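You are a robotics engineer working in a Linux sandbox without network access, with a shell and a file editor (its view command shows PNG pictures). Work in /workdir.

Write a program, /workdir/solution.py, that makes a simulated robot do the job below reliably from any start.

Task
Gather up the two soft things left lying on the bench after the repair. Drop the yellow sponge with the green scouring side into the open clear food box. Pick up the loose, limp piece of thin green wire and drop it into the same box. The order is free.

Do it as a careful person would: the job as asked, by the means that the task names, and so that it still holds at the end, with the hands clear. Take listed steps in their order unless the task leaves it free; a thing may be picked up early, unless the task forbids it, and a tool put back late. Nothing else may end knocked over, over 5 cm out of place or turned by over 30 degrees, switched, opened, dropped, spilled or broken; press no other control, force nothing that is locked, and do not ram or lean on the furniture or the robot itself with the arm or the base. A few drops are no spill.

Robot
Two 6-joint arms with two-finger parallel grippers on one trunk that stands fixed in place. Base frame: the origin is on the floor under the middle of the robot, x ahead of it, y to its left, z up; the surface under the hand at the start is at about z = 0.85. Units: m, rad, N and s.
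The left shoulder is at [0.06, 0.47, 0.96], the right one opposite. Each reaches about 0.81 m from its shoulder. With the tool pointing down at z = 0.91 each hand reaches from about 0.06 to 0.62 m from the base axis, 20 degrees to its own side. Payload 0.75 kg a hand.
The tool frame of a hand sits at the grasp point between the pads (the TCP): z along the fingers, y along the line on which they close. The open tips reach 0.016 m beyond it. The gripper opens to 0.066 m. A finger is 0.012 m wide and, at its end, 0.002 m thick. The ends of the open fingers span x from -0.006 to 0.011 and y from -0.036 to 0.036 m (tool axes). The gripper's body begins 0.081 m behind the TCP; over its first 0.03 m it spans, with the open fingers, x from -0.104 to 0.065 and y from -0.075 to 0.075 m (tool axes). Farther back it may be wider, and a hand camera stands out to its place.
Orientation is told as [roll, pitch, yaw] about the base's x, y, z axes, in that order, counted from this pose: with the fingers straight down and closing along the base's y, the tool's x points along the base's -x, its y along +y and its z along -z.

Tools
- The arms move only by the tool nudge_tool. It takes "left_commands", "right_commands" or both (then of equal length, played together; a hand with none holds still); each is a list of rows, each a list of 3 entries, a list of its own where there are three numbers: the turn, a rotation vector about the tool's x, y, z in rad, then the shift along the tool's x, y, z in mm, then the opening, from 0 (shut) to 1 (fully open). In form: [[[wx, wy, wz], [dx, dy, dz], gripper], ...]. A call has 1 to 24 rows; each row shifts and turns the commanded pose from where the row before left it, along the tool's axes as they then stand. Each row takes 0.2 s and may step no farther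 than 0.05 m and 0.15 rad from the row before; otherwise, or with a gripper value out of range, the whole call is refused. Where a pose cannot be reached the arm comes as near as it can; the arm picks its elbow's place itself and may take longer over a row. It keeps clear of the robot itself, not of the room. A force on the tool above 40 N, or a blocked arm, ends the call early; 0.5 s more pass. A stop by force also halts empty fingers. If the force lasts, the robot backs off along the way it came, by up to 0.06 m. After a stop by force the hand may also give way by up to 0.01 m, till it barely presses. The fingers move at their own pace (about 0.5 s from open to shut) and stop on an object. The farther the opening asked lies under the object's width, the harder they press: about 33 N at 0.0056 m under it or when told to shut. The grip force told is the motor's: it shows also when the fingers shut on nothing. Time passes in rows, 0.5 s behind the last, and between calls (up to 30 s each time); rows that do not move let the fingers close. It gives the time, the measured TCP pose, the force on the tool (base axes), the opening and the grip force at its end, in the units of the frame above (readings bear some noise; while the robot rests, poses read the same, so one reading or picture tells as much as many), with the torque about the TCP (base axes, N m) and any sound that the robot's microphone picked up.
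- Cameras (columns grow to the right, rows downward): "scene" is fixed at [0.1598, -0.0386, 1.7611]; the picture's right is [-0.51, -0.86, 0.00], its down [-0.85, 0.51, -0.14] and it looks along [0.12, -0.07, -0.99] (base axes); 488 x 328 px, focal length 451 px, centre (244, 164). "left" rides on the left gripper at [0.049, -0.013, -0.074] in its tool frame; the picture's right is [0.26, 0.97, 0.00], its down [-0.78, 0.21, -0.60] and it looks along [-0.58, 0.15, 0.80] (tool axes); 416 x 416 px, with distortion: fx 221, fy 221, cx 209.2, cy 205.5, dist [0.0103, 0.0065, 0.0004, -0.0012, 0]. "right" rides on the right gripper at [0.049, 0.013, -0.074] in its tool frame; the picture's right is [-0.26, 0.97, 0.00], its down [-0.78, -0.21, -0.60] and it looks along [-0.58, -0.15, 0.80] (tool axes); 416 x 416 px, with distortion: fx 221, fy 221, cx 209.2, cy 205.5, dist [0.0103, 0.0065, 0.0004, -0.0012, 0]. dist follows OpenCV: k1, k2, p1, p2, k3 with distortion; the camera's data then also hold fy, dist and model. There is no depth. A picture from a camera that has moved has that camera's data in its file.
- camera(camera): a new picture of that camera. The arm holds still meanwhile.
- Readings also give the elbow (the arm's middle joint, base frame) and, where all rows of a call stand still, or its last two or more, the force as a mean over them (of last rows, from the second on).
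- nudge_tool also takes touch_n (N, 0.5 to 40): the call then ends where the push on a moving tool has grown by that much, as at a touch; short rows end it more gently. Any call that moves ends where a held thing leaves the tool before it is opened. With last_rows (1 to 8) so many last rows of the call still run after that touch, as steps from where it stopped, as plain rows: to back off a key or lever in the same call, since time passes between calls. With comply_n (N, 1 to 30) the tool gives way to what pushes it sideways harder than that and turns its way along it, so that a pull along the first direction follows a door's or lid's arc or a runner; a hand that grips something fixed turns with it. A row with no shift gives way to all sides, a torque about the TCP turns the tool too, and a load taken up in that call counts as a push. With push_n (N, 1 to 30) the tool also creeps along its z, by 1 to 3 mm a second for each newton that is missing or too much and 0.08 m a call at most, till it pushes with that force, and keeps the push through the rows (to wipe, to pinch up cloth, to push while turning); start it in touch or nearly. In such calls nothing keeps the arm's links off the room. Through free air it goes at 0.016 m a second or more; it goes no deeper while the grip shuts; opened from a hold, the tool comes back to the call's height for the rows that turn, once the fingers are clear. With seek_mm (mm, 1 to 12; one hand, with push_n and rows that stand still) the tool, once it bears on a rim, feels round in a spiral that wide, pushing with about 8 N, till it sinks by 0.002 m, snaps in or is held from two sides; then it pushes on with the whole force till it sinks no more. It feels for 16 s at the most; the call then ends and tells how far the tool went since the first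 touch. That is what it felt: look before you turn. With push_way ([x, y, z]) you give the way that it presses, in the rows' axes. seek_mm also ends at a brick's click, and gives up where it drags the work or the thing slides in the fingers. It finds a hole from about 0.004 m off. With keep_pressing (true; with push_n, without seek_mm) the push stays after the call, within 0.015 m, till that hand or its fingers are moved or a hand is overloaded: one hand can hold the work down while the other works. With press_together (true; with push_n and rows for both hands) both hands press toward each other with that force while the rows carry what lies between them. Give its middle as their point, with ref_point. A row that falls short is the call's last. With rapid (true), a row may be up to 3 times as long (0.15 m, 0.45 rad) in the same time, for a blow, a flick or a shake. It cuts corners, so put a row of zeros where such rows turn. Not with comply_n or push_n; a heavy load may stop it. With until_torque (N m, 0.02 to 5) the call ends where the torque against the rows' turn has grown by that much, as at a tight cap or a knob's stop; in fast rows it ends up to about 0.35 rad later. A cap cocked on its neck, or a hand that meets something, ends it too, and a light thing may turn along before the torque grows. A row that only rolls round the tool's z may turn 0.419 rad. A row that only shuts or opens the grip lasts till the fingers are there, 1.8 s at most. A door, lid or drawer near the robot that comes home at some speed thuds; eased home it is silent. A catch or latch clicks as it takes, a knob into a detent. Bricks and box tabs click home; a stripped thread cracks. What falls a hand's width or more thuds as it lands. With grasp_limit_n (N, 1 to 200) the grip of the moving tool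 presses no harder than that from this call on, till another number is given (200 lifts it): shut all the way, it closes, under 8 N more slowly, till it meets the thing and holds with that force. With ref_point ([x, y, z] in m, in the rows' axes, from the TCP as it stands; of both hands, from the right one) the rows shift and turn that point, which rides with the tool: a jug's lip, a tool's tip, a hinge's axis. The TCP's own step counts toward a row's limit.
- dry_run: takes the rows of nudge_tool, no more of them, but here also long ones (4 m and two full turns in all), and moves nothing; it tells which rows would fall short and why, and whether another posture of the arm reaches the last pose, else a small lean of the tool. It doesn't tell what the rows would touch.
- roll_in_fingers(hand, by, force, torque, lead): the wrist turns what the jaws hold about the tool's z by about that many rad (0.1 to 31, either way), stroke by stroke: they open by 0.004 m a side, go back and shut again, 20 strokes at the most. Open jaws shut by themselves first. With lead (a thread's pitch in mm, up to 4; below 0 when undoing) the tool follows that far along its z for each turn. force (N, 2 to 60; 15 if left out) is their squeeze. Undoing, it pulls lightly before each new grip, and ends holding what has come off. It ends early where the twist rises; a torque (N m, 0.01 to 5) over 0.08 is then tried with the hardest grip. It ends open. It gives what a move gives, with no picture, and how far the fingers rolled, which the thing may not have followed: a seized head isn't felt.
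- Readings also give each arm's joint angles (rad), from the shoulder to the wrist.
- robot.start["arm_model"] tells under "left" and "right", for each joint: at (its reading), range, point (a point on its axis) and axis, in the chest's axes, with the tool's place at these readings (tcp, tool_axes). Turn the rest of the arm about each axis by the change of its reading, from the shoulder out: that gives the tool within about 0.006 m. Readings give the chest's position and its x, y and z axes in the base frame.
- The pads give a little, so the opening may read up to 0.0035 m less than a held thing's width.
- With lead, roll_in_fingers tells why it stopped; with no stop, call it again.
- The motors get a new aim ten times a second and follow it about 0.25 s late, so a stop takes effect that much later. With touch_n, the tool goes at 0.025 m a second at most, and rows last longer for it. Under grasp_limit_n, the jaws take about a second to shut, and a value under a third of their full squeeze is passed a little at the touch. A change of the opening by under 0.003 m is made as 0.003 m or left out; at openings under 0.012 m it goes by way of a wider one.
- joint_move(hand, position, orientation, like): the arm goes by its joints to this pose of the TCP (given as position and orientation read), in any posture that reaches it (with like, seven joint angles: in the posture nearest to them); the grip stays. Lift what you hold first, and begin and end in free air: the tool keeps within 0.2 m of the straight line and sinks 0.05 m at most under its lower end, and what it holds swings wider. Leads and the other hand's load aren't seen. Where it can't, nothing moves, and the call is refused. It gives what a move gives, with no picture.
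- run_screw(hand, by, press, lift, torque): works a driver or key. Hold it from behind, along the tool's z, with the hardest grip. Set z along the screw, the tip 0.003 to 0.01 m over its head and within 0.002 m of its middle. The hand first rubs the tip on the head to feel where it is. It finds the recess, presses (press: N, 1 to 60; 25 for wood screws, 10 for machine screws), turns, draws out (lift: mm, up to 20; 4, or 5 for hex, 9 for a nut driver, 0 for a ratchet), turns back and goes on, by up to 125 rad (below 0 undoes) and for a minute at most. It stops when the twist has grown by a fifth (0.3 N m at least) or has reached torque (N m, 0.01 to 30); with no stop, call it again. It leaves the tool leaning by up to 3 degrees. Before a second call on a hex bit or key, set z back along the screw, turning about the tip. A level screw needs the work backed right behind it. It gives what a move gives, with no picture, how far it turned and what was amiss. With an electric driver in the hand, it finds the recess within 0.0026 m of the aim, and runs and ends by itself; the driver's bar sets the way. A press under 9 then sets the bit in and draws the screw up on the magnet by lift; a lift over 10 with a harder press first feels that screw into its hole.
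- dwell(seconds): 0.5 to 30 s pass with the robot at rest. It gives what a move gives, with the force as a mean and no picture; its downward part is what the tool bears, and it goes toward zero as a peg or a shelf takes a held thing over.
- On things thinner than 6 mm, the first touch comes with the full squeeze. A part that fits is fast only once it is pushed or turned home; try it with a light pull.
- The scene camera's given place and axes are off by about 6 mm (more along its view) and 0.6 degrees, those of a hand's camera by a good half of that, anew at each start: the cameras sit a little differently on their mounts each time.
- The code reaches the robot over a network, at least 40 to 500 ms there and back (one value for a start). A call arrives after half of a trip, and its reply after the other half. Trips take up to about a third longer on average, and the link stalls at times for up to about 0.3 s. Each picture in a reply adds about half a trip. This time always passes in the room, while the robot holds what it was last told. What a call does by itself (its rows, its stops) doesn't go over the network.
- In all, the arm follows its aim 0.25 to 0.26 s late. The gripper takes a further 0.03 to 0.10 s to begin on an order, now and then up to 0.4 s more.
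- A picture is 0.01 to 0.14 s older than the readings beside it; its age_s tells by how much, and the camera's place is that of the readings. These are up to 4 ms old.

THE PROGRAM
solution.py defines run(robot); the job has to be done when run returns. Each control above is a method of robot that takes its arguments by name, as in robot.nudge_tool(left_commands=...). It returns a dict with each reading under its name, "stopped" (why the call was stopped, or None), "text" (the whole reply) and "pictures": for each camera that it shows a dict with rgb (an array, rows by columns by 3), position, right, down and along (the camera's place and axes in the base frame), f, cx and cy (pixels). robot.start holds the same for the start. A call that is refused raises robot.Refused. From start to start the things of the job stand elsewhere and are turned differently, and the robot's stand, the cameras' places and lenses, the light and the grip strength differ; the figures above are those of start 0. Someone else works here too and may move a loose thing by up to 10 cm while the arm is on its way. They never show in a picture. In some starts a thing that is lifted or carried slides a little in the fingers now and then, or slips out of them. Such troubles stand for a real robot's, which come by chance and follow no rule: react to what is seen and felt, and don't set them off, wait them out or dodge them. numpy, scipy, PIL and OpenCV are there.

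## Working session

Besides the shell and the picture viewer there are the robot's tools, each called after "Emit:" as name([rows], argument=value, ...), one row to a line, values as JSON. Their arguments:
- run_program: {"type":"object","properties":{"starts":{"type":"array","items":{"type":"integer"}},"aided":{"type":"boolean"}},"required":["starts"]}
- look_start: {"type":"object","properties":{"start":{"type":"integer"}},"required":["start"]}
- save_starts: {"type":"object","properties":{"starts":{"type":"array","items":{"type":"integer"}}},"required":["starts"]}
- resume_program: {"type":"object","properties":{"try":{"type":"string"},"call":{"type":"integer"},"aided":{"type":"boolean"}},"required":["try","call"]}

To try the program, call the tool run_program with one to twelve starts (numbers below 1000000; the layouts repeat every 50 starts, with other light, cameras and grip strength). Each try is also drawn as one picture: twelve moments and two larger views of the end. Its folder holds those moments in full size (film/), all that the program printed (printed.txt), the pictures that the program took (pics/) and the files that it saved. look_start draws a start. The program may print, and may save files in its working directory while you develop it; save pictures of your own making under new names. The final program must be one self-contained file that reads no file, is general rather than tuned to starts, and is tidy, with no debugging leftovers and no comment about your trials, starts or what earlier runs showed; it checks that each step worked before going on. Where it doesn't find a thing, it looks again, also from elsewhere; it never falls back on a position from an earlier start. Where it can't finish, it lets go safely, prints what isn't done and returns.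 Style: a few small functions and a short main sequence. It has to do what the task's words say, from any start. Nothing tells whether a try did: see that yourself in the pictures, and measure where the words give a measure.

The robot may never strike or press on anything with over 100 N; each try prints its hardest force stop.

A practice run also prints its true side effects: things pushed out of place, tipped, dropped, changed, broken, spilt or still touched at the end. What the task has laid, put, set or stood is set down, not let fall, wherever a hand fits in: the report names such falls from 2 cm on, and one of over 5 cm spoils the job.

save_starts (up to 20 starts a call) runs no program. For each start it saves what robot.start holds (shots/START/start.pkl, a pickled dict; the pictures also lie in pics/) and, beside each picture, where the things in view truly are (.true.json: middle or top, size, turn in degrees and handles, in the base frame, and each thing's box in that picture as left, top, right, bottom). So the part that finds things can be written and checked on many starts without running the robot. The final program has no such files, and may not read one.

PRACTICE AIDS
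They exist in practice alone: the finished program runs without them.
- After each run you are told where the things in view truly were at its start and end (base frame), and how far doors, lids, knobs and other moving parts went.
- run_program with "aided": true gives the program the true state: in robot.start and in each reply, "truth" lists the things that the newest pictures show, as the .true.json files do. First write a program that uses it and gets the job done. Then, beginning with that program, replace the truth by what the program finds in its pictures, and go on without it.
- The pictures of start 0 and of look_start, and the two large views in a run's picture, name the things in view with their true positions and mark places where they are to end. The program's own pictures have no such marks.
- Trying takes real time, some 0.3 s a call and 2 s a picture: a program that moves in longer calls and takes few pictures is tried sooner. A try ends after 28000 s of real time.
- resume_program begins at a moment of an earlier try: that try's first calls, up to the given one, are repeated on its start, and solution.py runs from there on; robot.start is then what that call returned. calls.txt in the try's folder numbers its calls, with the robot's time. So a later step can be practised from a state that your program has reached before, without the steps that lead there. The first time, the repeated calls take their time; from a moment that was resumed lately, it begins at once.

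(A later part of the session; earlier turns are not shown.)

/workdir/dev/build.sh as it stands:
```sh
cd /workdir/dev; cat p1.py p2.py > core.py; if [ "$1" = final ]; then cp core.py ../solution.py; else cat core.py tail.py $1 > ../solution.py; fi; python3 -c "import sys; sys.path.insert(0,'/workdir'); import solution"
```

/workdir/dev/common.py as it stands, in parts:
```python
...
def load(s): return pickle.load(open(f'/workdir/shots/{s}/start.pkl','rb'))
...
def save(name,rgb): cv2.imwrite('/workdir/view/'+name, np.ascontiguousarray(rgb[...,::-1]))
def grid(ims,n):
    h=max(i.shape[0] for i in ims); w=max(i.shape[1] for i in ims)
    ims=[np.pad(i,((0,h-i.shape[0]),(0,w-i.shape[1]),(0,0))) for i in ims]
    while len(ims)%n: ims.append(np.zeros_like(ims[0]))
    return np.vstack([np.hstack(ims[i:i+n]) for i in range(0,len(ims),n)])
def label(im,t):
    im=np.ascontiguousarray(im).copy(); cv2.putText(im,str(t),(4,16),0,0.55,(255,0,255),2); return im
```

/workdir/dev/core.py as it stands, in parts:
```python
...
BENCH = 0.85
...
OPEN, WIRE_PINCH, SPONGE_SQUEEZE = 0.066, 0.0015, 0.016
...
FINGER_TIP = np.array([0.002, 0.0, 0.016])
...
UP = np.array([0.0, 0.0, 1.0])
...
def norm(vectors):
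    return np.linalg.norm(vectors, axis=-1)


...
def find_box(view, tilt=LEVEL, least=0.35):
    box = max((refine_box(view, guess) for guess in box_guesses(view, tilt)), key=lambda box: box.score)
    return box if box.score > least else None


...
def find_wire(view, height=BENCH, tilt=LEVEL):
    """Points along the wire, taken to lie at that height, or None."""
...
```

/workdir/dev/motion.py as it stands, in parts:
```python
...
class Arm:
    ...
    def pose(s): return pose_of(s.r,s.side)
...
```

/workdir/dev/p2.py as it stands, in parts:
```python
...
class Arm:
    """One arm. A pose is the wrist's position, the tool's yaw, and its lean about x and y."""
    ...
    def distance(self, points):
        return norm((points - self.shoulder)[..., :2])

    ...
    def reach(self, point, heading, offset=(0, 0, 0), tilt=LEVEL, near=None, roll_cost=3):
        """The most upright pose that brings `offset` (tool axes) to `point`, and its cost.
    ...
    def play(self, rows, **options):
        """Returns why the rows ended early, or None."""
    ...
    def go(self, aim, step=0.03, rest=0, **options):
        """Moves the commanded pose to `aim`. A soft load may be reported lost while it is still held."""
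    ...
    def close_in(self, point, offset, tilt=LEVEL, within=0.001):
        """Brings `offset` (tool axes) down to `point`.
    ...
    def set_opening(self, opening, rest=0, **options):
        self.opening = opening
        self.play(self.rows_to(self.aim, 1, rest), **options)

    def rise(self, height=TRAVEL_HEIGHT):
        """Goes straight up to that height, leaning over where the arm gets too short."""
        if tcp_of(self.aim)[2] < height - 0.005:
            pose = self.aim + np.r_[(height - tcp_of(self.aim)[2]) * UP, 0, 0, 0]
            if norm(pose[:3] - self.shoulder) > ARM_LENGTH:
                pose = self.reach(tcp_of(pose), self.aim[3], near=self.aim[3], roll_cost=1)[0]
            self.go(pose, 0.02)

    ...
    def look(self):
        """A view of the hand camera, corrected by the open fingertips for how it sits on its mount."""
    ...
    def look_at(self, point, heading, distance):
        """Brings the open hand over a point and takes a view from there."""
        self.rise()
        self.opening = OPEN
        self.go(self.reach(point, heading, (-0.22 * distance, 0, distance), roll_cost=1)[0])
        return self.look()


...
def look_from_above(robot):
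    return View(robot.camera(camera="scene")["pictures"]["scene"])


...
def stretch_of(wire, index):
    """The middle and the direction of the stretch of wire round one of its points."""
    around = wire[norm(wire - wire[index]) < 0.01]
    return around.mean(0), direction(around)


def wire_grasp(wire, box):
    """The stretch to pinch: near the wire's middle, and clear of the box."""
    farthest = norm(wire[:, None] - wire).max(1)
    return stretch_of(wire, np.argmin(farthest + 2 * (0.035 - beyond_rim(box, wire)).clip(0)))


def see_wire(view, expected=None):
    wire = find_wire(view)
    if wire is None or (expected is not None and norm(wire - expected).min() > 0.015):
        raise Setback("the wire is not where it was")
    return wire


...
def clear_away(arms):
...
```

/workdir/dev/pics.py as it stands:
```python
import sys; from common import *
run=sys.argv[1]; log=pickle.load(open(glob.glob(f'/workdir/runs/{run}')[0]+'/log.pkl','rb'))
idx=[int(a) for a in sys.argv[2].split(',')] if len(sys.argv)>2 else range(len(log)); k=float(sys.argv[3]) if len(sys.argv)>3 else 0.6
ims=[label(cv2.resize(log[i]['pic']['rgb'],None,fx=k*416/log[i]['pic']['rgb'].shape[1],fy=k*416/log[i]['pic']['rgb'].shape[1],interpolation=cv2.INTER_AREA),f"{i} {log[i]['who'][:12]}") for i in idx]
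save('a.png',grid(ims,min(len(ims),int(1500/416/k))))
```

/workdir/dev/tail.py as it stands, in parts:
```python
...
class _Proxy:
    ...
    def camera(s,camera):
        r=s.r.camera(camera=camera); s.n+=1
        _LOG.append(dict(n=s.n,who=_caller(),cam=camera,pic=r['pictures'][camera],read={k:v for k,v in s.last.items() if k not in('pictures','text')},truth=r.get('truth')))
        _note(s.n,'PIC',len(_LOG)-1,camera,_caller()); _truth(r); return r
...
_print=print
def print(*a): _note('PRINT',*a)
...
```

```bash
cd /workdir/dev; python3 summ.py 016; cut -c1-190 ../runs/016_start0/notes.txt | head -90
```

```text
016_start0 t=512.2 g[49, -536, 246] s[3, 2, 20] | [30.6] the fingers missed the wire [64.0] the wire is not to be seen [90.5] the wire is not to be seen [117.2] the wire is not to be seen [143.7] the wire is not to be seen [168.9] stopped in row 1 (right hand): the held thing left the tool; the comma Sin [239.9] the wire is not where it was [263.2] the wire is not where it was [283.1] the wire is not where it was [303.0] the wire is not where it was [326.5] the wire is not where it was [422.8] the wire is not to be seen [449.8] the wire is not to be seen [512.2] Not done: the wire was not seen in the box.
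016_start2 t=394.5 g[5, 4, 5] s[-282, 57, -834] | Win [67.3] the fingers missed the sponge [94.0] stopped in row 3 (right hand): the held thing left the tool; the comma thud [118.6] stopped in row 4 (right hand): the held thing left the tool; the comma [146.0] the sponge is not to be seen [168.6] the sponge is not to be seen [191.0] the sponge is not to be seen [213.5] the sponge is not to be seen [236.2] the sponge is not to be seen [258.6] the sponge is not to be seen [281.1] the sponge is not to be seen [303.9] the sponge is not to be seen [326.4] the sponge is not to be seen [348.9] the sponge is not to be seen [371.7] the sponge is not to be seen [394.5] the sponge is not to be seen [394.5] Not done: the sponge was not seen in the box.
016_start4 t=152.9 g[-8, 22, 5] s[-7, -2, 21] | [24.4] relay [360. -30. 850.] Win [98.7] relay [360. -30. 850.] Sin
016_start9 t=423.6 g[-11, -22, 185] s[-2, -2, 202] | [25.7] relay [390. -25. 850.] Win [108.5] relay [390. -25. 850.] [133.1] the box is not where it was [145.6] the box is not where it was [158.4] the box is not where it was [171.0] the box is not where it was Sin [241.8] stopped in row 1 (left hand): the force on the tool passed its limit a [273.2] the sponge is not to be seen [298.7] the sponge is not to be seen [323.5] the sponge is not to be seen [348.6] the sponge is not to be seen [373.6] the sponge is not to be seen [398.7] the sponge is not to be seen [423.6] the sponge is not to be seen [423.6] Not done: the sponge was not seen in the box.
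016_start16 t=497.1 g[2, -23, 5] s[147, 63, 33] | [27.9] the fingers missed the wire [54.3] relay [405. -85. 850.] [91.3] relay [385. 0. 850.] Win [173.5] stopped in row 2 (right hand): the held thing left the tool; the comma [198.7] the fingers missed the sponge [224.4] stopped in row 1 (right hand): the held thing left the tool; the comma [249.5] the fingers missed the sponge [274.4] relay [405. -70. 850.] [313.2] the sponge is not where it was [342.1] the sponge is not where it was [374.0] the sponge is not where it was [406.9] the sponge is not where it was [436.9] the sponge is not where it was [470.9] the sponge is not to be seen [497.1] the sponge is not to be seen [497.1] Not done: the sponge was not seen in the box.
016_start17 t=203.1 g[9, -12, 5] s[-3, -1, 22] | [24.9] relay [345. -35. 850.] [61.3] the fingers missed the wire Win [125.1] stopped in row 3 (right hand): the held thing left the tool; the comma [150.7] relay [345. -35. 850.] Sin
016_start22 t=85.7 g[13, -18, 6] s[-9, 0, 22] | Win Sin
016_start25 t=247.2 g[-4, 10, 5] s[-12, -1, 33] | [28.2] relay [395. -95. 850.] [62.8] relay [395. 125. 850.] Win [143.5] relay [395. -95. 850.] [183.0] relay [395. 125. 850.] Sin
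      TRUE sponge (0.412, -0.216, 0.866) 0.882
      TRUE food box (0.344, -0.074, 0.88) -15.0 0
      TRUE green wire (0.513, -0.168, 0.851) 0.851
1 t2.2 r park<clear_away [ 239.5 -557.6 1099.2] [ 1  0 17] Fz 1.8 gap 0.066 0.1  
2 t3.2 r park<clear_away [ 238.8 -559.2 1099.3] [ 0  0 17] Fz 2.3 gap 0.066 0.0  
3 t6.7 l park<clear_away [ 236.   560.4 1095.6] [ -1   0 -17] Fz -7.1 gap 0.066 0.1  
4 t7.7 l park<clear_away [ 237.7  559.3 1096.8] [  0   0 -17] Fz -8.2 gap 0.066 0.0  
5 PIC 0 scene look_from_above
     find_box top[341 -70 911] yaw165.3 tilt[0. 0.] h60 s0.78
     find_wire n81 mid[ 510 -165  850] span109
6 t12.8 r look_at<inspect [ 312.7  -66.2 1018.1] [ -1   0 -14] Fz -8.3 gap 0.066 0.0  
7 PIC 1 right look_at<inspect
     find_box top[352 -77 915] yaw165.8 tilt[ 3.4 -1.1] h60 s0.78
     wire_is_in False
8 t15.8 r look_at<pick_wire [ 479.3 -180.8  982.7] [ 0  1 40] Fz -7.8 gap 0.066 0.1  
9 PIC 2 right look_at<pick_wire
     find_wire n159 mid[ 514 -175  850] span111
10 t17.7 r pick_wire<fetch [ 507.6 -171.9  907.2] [ 0  1 45] Fz 3.6 gap 0.02 0.0  
11 PIC 3 right pick_wire<fetch
     find_wire n170 mid[ 514 -174  850] span111
12 t19.3 r close_in<pick_wire [ 509.2 -171.   890.9] [ 0  0 45] Fz 6.9 gap 0.02 0.1  
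13 t20.3 r close_in<pick_wire [ 508.  -170.1  883.9] [ 1  0 45] Fz 5.8 gap 0.02 0.0  
14 PIC 4 right pick_wire<fetch
     find_wire n164 mid[ 514 -174  850] span110
15 t21.7 r close_in<pick_wire [ 508.2 -169.9  880.3] [ 1  0 45] Fz 6.3 gap 0.02 0.0  
16 t22.7 r close_in<pick_wire [ 508.6 -170.3  877.6] [ 0  0 45] Fz 6.4 gap 0.02 0.0  
17 t25.3 r pick_wire<fetch [ 509.2 -170.1  865.6] [ 0  0 45] Fz 8.9 gap 0.0198 0.0  
18 t28.8 r set_opening<pick_wire [ 511.2 -172.3  865.6] [ 0  0 45] Fz 2.6 gap 0.0021 0.4  
      TRUE green wire (0.514, -0.168, 0.851) 0.851
19 t30.6 r rise<lift [ 505.8 -173.1  890.2] [ 1  3 45] Fz -3.3 gap 0.0021 0.2  
      TRUE green wire (0.507, -0.168, 0.873) 0.876
PRINT Starting over: the fingers missed the wire
20 t33.1 r rise<park [ 509.7 -168.6  978. ] [ 1 -1 45] Fz -9.2 gap 0.0018 0.0  
      TRUE green wire (0.515, -0.172, 0.953) 0.99
21 t36.5 r park<clear_away [ 242.3 -555.6 1104.4] [ 2  1 18] Fz -9.9 gap 0.0656 0.0  
      TRUE green wire (0.252, -0.601, 1.074) 1.114
22 t37.5 r park<clear_away [ 242.1 -560.1 1097.3] [ 1  1 17] Fz 8.7 gap 0.0656 0.1  
      TRUE green wire (0.252, -0.606, 1.067) 1.107
23 PIC 5 scene look_from_above
     find_box top[341 -70 911] yaw165.1 tilt[0. 0.] h60 s0.79
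     find_wire None
24 t40.6 r look_at<locate [ 403.8 -410.5 1035.2] [ 0  1 10] Fz -5.1 gap 0.0656 0.1  
      TRUE green wire (0.407, -0.451, 1.004) 1.043
25 PIC 6 right look_at<locate
      TRUE green wire (0.408, -0.45, 1.004) 1.043
     find_wire None
26 t43.4 r look_at<locate [ 443.3 -197.2 1035.3] [ 0  1 35] Fz -10.0 gap 0.0656 0.1  
      TRUE green wire (0.461, -0.229, 1.005) 1.043
27 PIC 7 right look_at<locate
     find_wire None
28 t46.1 r look_at<locate [ 349.8  -44.9 1031.3] [ 0 -2 55] Fz -11.4 gap 0.0656 0.1  
      TRUE green wire (0.377, -0.065, 1.001) 1.039
29 PIC 8 right look_at<locate
     find_wire None
30 t50.1 r park<locate [ 238.9 -555.  1094.4] [ 0  0 17] Fz -9.6 gap 0.0656 0.1  
      TRUE green wire (0.25, -0.601, 1.065) 1.102
31 t51.1 r park<locate [ 238.8 -558.2 1096.3] [ 0  0 17] Fz -11.0 gap 0.0656 0.0  
      TRUE green wire (0.25, -0.604, 1.067) 1.104
32 t53.5 l look_at<locate [ 404.6  410.9 1036.7] [  0   1 -10] Fz -4.3 gap 0.066 0.1  
      TRUE green wire (0.249, -0.604, 1.067) 1.105
33 PIC 9 left look_at<locate
     find_wire None
34 t56.3 l look_at<locate [ 444.3  196.3 1034. ] [  0   1 -35] Fz -7.9 gap 0.066 0.0  
      TRUE green wire (0.249, -0.604, 1.067) 1.106
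35 PIC 10 left look_at<locate
     find_wire None
36 t58.9 l look_at<locate [ 349.8   46.1 1033.2] [  0  -2 -55] Fz -9.0 gap 0.066 0.1  
      TRUE green wire (0.249, -0.604, 1.068) 1.106
37 PIC 11 left look_at<locate
     find_wire None
38 t63.0 l park<locate [ 238.7  558.  1094.3] [  0   0 -18] Fz -7.9 gap 0.066 0.0  
39 t64.0 l park<locate [ 237.9  559.5 1095.9] [  0   0 -17] Fz -9.2 gap 0.066 0.1  
      TRUE green wire (0.249, -0.604, 1.068) 1.107
PRINT Starting over: the wire is not to be seen
40 PIC 12 scene look_from_above
      TRUE green wire (0.249, -0.604, 1.068) 1.106
     find_box top[341 -70 911] yaw165.3 tilt[0. 0.] h60 s0.80
     find_wire None
41 t67.1 r look_at<locate [ 405.1 -410.1 1034. ] [ 0  1 10] Fz -5.6 gap 0.0656 0.1  
      TRUE green wire (0.408, -0.45, 1.003) 1.04
42 PIC 13 right look_at<locate
      TRUE green wire (0.409, -0.449, 1.003) 1.04
     find_wire None
43 t70.0 r look_at<locate [ 445.1 -196.9 1033.9] [ 0  1 35] Fz -7.8 gap 0.0656 0.1  
      TRUE green wire (0.462, -0.229, 1.003) 1.041
44 PIC 14 right look_at<locate
      TRUE green wire (0.462, -0.228, 1.003) 1.041
     find_wire None
45 t72.7 r look_at<locate [ 351.7  -46.2 1031.7] [ 0 -2 55] Fz -11.9 gap 0.0656 0.0  
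      TRUE green wire (0.378, -0.066, 1.002) 1.039
```

View /workdir/start0/pics/000_scene.png

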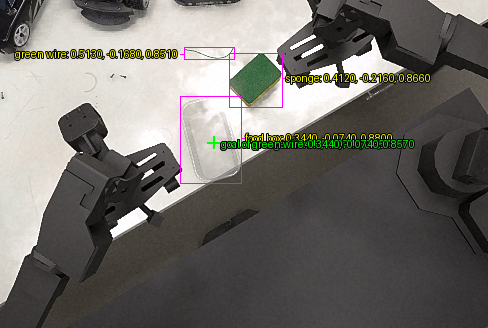

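```bash
cd /workdir/dev; python3 pics.py 016_start0 4,6,7 1.2; grep -n "" ../runs/016_start0/notes.txt | sed -n '95,100p' | cut -c1-150; cat common.py
```

```text
95:48 t77.7 r park<locate [ 238.7 -558.8 1096.3] [ 0  0 17] Fz -9.6 gap 0.0656 0.1  
96:      TRUE green wire (0.25, -0.597, 1.07) 1.105
97:49 t80.1 l look_at<locate [ 403.7  409.5 1036.4] [  0   1 -10] Fz -4.8 gap 0.066 0.0  
98:      TRUE green wire (0.251, -0.597, 1.071) 1.105
99:50 PIC 16 left look_at<locate
100:      TRUE green wire (0.251, -0.597, 1.072) 1.105
import pickle, json, numpy as np, cv2, os, glob
def load(s): return pickle.load(open(f'/workdir/shots/{s}/start.pkl','rb'))
def truth(s):
    T={}
    for c in ('scene','right','left'):
        for t in json.load(open(f'/workdir/shots/{s}/pics/000_{c}.true.json'))['things']:
            T.setdefault(t['name'],t)
    return T
def save(name,rgb): cv2.imwrite('/workdir/view/'+name, np.ascontiguousarray(rgb[...,::-1]))
def grid(ims,n):
    h=max(i.shape[0] for i in ims); w=max(i.shape[1] for i in ims)
    ims=[np.pad(i,((0,h-i.shape[0]),(0,w-i.shape[1]),(0,0))) for i in ims]
    while len(ims)%n: ims.append(np.zeros_like(ims[0]))
    return np.vstack([np.hstack(ims[i:i+n]) for i in range(0,len(ims),n)])
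def label(im,t):
    im=np.ascontiguousarray(im).copy(); cv2.putText(im,str(t),(4,16),0,0.55,(255,0,255),2); return im
```

View /workdir/view/a.png

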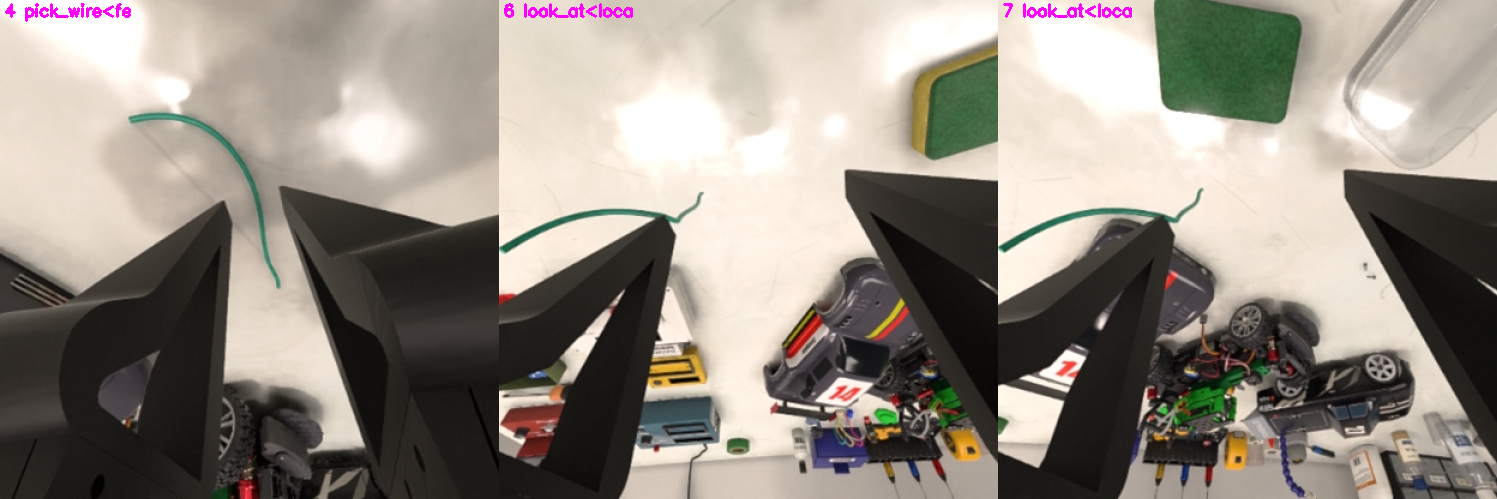

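```bash
cd /workdir/dev; cat e8.py | head -60; cat > xh.py <<'EOF'

# ---- experiment helpers (resume friendly)
def _arms(robot):
    pics={s:robot.camera(camera=s)['pictures'][s] for s in('right','left')}
    robot.start=dict(robot.start,pictures=pics)
    return Arm(robot,'right'),Arm(robot,'left')
def _wire(): return _TR.get('green wire')
EOF
cat > x1.py <<'EOF'
def _run(robot):
    arm,_=_arms(robot)
    spot=np.array([0.40,-0.36,BENCH])
    arm.go(arm.reach(spot+0.09*UP,0.3,FINGER_TIP)[0]); arm.look()
    arm.set_opening(0.012)
    for name,d in (('tap',(0,0)),('x+',(0.04,0)),('x-',(-0.04,0)),('y+',(0,0.04)),('y-',(0,-0.04))):
        arm.close_in(spot+0.012*UP,FINGER_TIP,within=0.004)
        arm.go(arm.aim,rest=8,push_n=3)
        arm.look()
        if any(d):
            rows=[[[0,0,0],[d[0]*125,d[1]*125,0],arm.opening/OPEN]]*8
            arm.play(rows,push_n=3)
        arm.aim=np.r_[arm.pose[:3]-0.008*UP,arm.aim[3:]]
        arm.rise(BENCH+0.1); arm.look()
        _print(name,_wire())
        if _wire()[0][2]<0.856: break
        arm.go(arm.reach(spot+0.09*UP,0.3,FINGER_TIP)[0])
EOF
sh build.sh "xh.py x1.py"
```

```text
def _tw(robot,arm):
    r=robot.camera(camera='right'); return [(np.array(x['centre']),x['top_z']) for x in r['truth'] if x['name']=='green wire'] or [(np.zeros(3),0)]
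def _run(robot):
    arms=[Arm(robot,'left'),Arm(robot,'right')]; arm=arms[1]
    for a in arms: a.park()
    scene=look_from_above(robot); rough,wire=find_box(scene),find_wire(scene)
    box=rough._replace(top=np.r_[rough.top[:2],0.91]); out=[]; home=wire_grasp(arm,wire); wire0=wire
    f=lambda:f"{arm.gap*1000:.1f}/{arm.grip:.1f}"
    for k in range(12):
        try:
            arm.opening=OPEN
            arm.go(arm.reach(*wire_grasp(arm,wire0),(-0.035,0,0.14))[0])
            wire=see_wire(arm,box); point,heading=wire_grasp(arm,wire); arm.opening=0.02
            arm.go(arm.reach(point+0.045*UP,heading,FINGER_TIP,box.tilt,True,3)[0])
            for c in (0.014,):
                point,_=wire_grasp(arm,see_wire(arm,box,point),point); arm.close_in(point+c*UP,FINGER_TIP,box.tilt,0.002)
            arm.go(arm.aim,rest=8,push_n=3)
            arm.opening=0.00135
            arm.go(arm.aim,rest=5,push_n=3); g=f(); lean=np.degrees(norm(arm.pose[4:]))
            arm.aim=np.r_[arm.aim[:2],arm.pose[2]-0.01,arm.aim[3:]]
            arm.rise(); arm.go(arm.aim+[-.08,-.05,0,0.6,0,0],0.02); arm.go(arm.aim+[.08,.05,0,-0.6,0,0],0.02); g+='>'+f()
            held=_tw(robot,arm)[0][0][2]>0.9
            arm.go(arm.reach(home[0]+0.03*UP,home[1],FINGER_TIP,box.tilt,True,3)[0]); arm.set_opening(0.03); arm.rise()
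            stuck=_tw(robot,arm)[0][0][2]>0.9
            out.append(f"{'' if held else 'MISS '}{'STUCK ' if stuck else ''}{g} {lean:.0f}d")
            if stuck: break
        except Setback as e: out.append(str(e)[23:90]); arm.opening=0.03; arm.rise()
    open('res.txt','w').write(' | '.join(out)+'\n')
    arm.park(); look_from_above(robot)
```

Emit:
resume_program(try="016_start0", call=22, aided=true)

```text
start 0: the program ran to its end; ended at 108 s after 52 calls; force stops 0; side effects: green wire is still touched; picture: runs/017_start0/film.png
truly, at the start (base frame, m): sponge middle [0.412, -0.216, 0.866]; food box middle [0.344, -0.074, 0.88], turned -15.0 degrees; green wire middle [0.513, -0.168, 0.851]
truly, at the end (base frame, m): sponge middle [0.412, -0.216, 0.866]; food box middle [0.344, -0.074, 0.88], turned -15.0 degrees; green wire middle [0.41, -0.374, 0.93]; rally car shell middle [0.752, -0.293, 0.89], turned -27.0 degrees; front left wheel middle [0.687, -0.102, 0.88], turned to -0.0 degrees (shut 0.0, open 360.0)
truly, parts that move: steering wheel turns from 0 (shut) to 90 (open) degrees: 45 at the start, 45 to 45 on the way, 45 at the end; front left wheel turns from 0 (shut) to 360 (open) degrees: -0 at the start, -0 to -0 on the way, -0 at the end; suspension arm turns from 0 (shut) to 7 (open) degrees: -0 at the start, -0 to -0 on the way, -0 at the end; servo lead turns from 0 (shut) to 50 (open) degrees: -0 at the start, -0 to -0 on the way, -0 at the end; servo lead turns from 0 (shut) to 50 (open) degrees: 0 at the start, 0 to 0 on the way, 0 at the end; suspension arm turns from 0 (shut) to 7 (open) degrees: -0 at the start, -0 to -0 on the way, -0 at the end; steering knuckle turns from 0 (shut)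 to 16 (open) degrees: 0 at the start, 0 to 0 on the way, 0 at the end; front right wheel turns from 0 (shut) to 360 (open) degrees: 0 at the start, 0 to 0 on the way, 0 at the end
tap ((0.402, -0.371, 0.922), None, 0.949, None)
x+ ((0.365, -0.381, 0.925), None, 0.955, None)
x- ((0.442, -0.358, 0.919), None, 0.949, None)
y+ ((0.391, -0.333, 0.923), None, 0.953, None)
y- ((0.415, -0.406, 0.923), None, 0.951, None)
```

```bash
cd /workdir/dev; cat > crop.py <<'EOF'
import sys; from common import *
run=sys.argv[1]; log=pickle.load(open(glob.glob(f'/workdir/runs/{run}')[0]+'/log.pkl','rb'))
idx=[int(a) for a in sys.argv[2].split(',')]; x0,y0,x1,y1=map(int,sys.argv[3].split(',')); k=float(sys.argv[4]) if len(sys.argv)>4 else 2
ims=[label(cv2.resize(np.ascontiguousarray(log[i]['pic']['rgb'][y0:y1,x0:x1]),None,fx=k,fy=k,interpolation=cv2.INTER_CUBIC),f"{i}") for i in idx]
save('a.png',grid(ims,min(len(ims),max(1,int(1500/(x1-x0)/k)))))
EOF
python3 crop.py 017_start0 2,3,4,5,6,7,8,9,10,11 110,90,310,270 1.5; grep -v "TRUE\|close_in" ../runs/017_start0/notes.txt | cut -c1-120 | head -30
```

```text
1 PIC 0 right 
2 PIC 1 left 
3 t41.0 r  [ 396.8 -364.2  956.2] [-1  0 17] Fz -1.7 gap 0.0656 0.0  
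4 PIC 2 right 
5 t42.9 r set_opening [ 398.7 -361.8  955.9] [-1  0 17] Fz -4.7 gap 0.0121 0.0  
9 t49.6 r  [ 402.2 -359.6  868.1] [ 0 -1 17] Fz 7.7 gap 0.0121 0.0  
10 PIC 3 right 
11 t51.8 r rise [ 396.2 -361.   940.9] [ 0  2 17] Fz -10.0 gap 0.0121 0.0  
12 PIC 4 right 
13 t53.3 r  [ 400.  -361.3  948.6] [-1  2 17] Fz -8.3 gap 0.0121 0.0  
18 t60.9 r  [ 401.4 -360.   867.4] [ 0  0 17] Fz 9.1 gap 0.0121 0.1  
19 PIC 5 right 
20 t63.7 r  [ 370.3 -370.   866.2] [ 0 -1 17] Fz 10.8 gap 0.0121 0.1  
21 t65.5 r rise [ 358.3 -372.2  942.3] [ 0  2 17] Fz -9.6 gap 0.0121 0.1  
22 PIC 6 right 
23 t67.1 r  [ 395.  -362.3  958.3] [-1  0 17] Fz -3.5 gap 0.0121 0.1  
27 t74.0 r  [ 401.9 -359.3  868.4] [-1 -1 17] Fz 6.4 gap 0.0121 0.0  
28 PIC 7 right 
29 t76.9 r  [ 436.9 -348.5  866.3] [-1 -1 17] Fz 7.8 gap 0.0121 0.0  
30 t78.6 r rise [ 434.4 -348.9  936.2] [-1  2 17] Fz -9.6 gap 0.0121 0.0  
31 PIC 8 right 
32 t80.2 r  [ 408.2 -358.8  948.7] [-1  1 17] Fz -0.2 gap 0.0121 0.0  
37 t88.0 r  [ 403.1 -359.9  867.3] [ 0  1 17] Fz 9.2 gap 0.0121 0.1  
38 PIC 9 right 
39 t91.0 r  [ 391.  -327.3  866.6] [ 0  1 17] Fz 7.1 gap 0.0126 1.9  
40 t92.8 r rise [ 385.1 -324.1  941. ] [-1  3 17] Fz -9.9 gap 0.0121 0.1  
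41 PIC 10 right 
42 t94.3 r  [ 398.6 -356.1  947.8] [-1  2 17] Fz -8.3 gap 0.0121 0.0  
47 t102.1 r  [ 402.  -358.6  867.2] [-1  1 17] Fz 9.9 gap 0.0121 0.7  
48 PIC 11 right 
```

View /workdir/view/a.png

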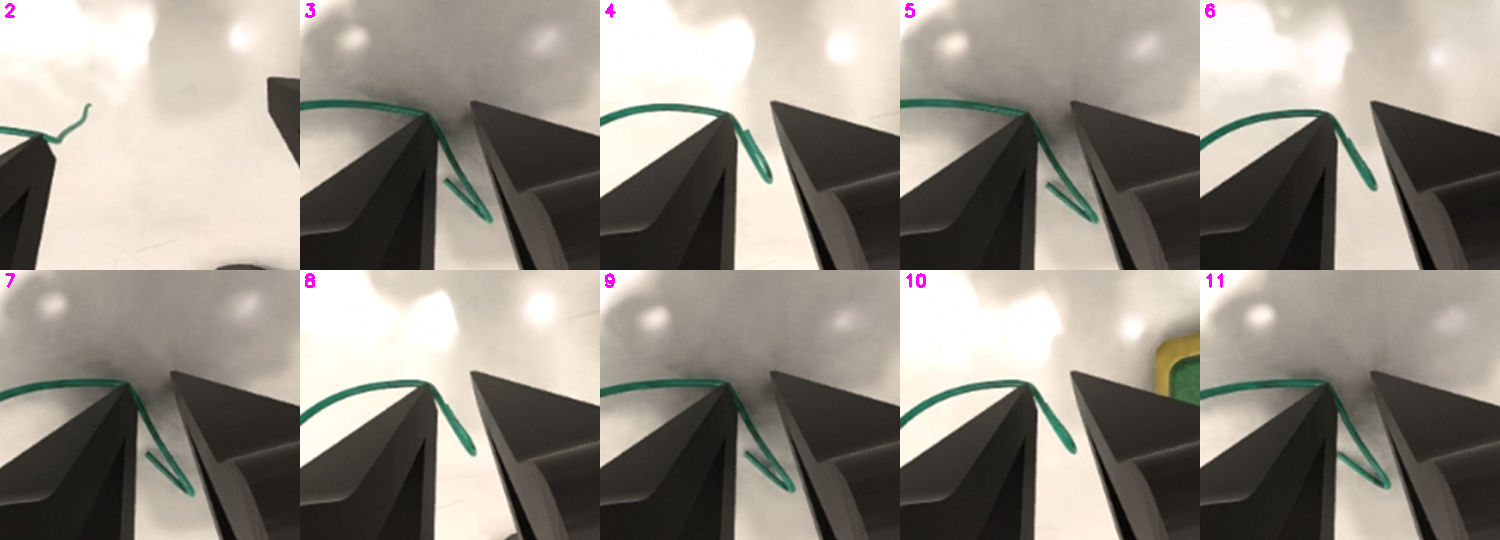

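```bash
cd /workdir/dev; cat > /tmp/z.py <<'EOF'
import sys; sys.path.insert(0,'/workdir/dev')
from common import *
def L(r): return pickle.load(open(f'/workdir/runs/{r}/log.pkl','rb'))
a=L('017_start0'); b=L('009_start4'); print(len(b),[ (i,e['cam'],e['who'][:10],e['n']) for i,e in enumerate(b)][-8:])
def c(e,x,y,r=35,k=7):
    im=e['pic']['rgb'][y-r:y+r,x-r:x+r].astype(np.float32)/255
    return cv2.resize((255*im**0.55).astype(np.uint8),None,fx=k,fy=k,interpolation=cv2.INTER_CUBIC)
save('a.png',grid([c(a[2],140,182),c(a[3],205,170),c(a[4],205,170)],3))
EOF
python3 /tmp/z.py; ls ../runs/010_start4 ../runs/010_start4/pics | head -30
```

```text
23 [(15, 'scene', 'look_from_', 41), (16, 'right', 'inspect', 43), (17, 'right', 'see_sponge', 45), (18, 'right', 'see_sponge', 47), (19, 'right', 'see_sponge', 52), (20, 'right', 'see_sponge', 55), (21, 'right', 'pick_spong', 58), (22, 'scene', 'look_from_', 63)]
../runs/010_start4:
calls.txt
film
film.png
pics
printed.txt
solution.py

../runs/010_start4/pics:
042_right.json
042_right.png
044_right.json
044_right.png
046_right.json
046_right.png
049_right.json
049_right.png
051_right.json
051_right.png
053_right.json
053_right.png
056_right.json
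056_right.png
058_right.json
058_right.png
060_right.json
060_right.png
```

View /workdir/view/a.png

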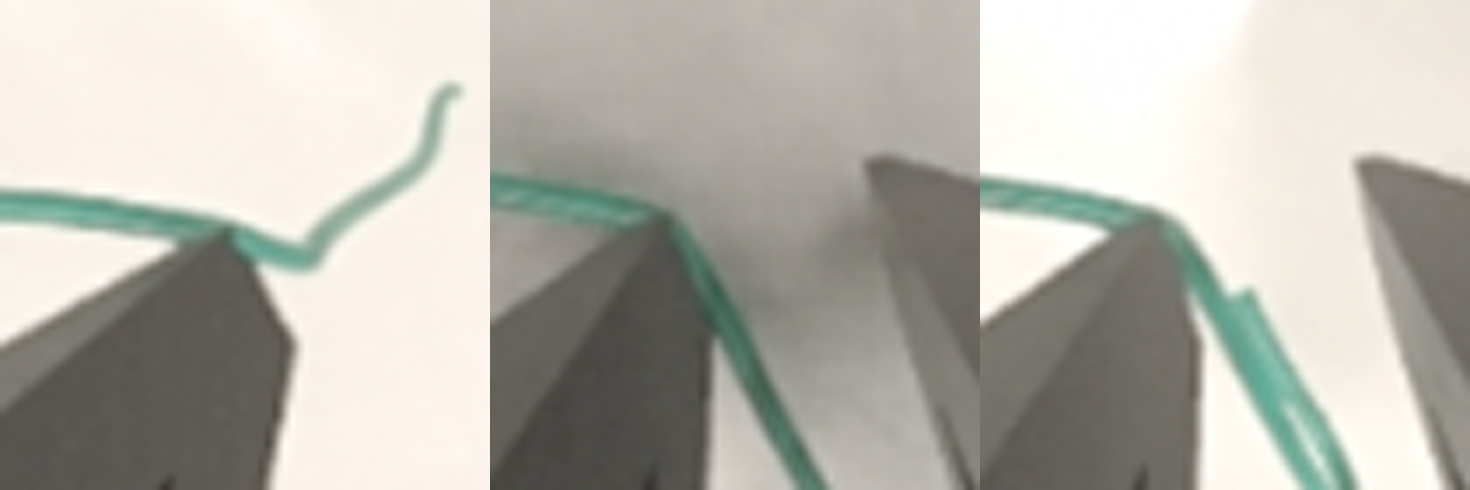

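```bash
cd /workdir/dev; cat > x2.py <<'EOF'
VARIANTS={'A':(0.02,[0.0015]),'B':(0.014,[0.0046,0.0014])}
ORDER='AB'*10
def _run(robot):
    arms=[Arm(robot,'right'),Arm(robot,'left')]; clear_away(arms)
    scene=look_from_above(robot); box,wire=find_box(scene),find_wire(scene); out=[]
    home=wire_grasp(wire,box); arm=min(arms,key=lambda a:a.distance(home[0]))
    f=lambda:f"{arm.gap*1000:.1f}/{arm.grip:.1f}"
    arm.look_at(*home,0.14)
    for k,v in enumerate(ORDER):
        land,steps=VARIANTS[v]; g=''
        try:
            wire=see_wire(arm.look()); point,heading=wire_grasp(wire,box); arm.opening=land
            arm.go(arm.reach(point+0.045*UP,heading,FINGER_TIP,near=arm.pose[3])[0])
            for c in (0.012,0.012):
                wire=see_wire(arm.look(),point); point,_=stretch_of(wire,np.argmin(norm(wire-point)))
                arm.close_in(point+c*UP,FINGER_TIP,within=0.0015)
            arm.go(arm.aim,rest=8,push_n=3); i=len(_LOG); arm.look()
            for s in steps: arm.set_opening(s,rest=5,push_n=3)
            g=f(); arm.look(); lean=np.degrees(arm.pose[4:]).round().astype(int)
            arm.aim=np.r_[arm.pose[:3]-0.008*UP,arm.aim[3:]]; low=arm.pose
            arm.rise(); arm.look(); g+='>'+f(); held=_wire()[0][2]>0.9
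            arm.go(arm.reach(home[0]+0.035*UP,home[1],FINGER_TIP,near=arm.pose[3])[0]); arm.set_opening(0.03,rest=2); arm.rise(BENCH+0.11); arm.look()
            stuck=_wire()[0][2]>0.875
            out.append(f"{v} {i} {'' if held else 'MISS '}{'STUCK ' if stuck else ''}{g} {lean}")
            if stuck: break
        except Setback as e: out.append(f'{v} ERR {g} '+str(e)[:90]); arm.opening=0.03; arm.rise(BENCH+0.11)
    open('res.txt','w').write('\n'.join(out)+'\n')
EOF
sh build.sh "xh.py x2.py"
```

```text
(no output)
```

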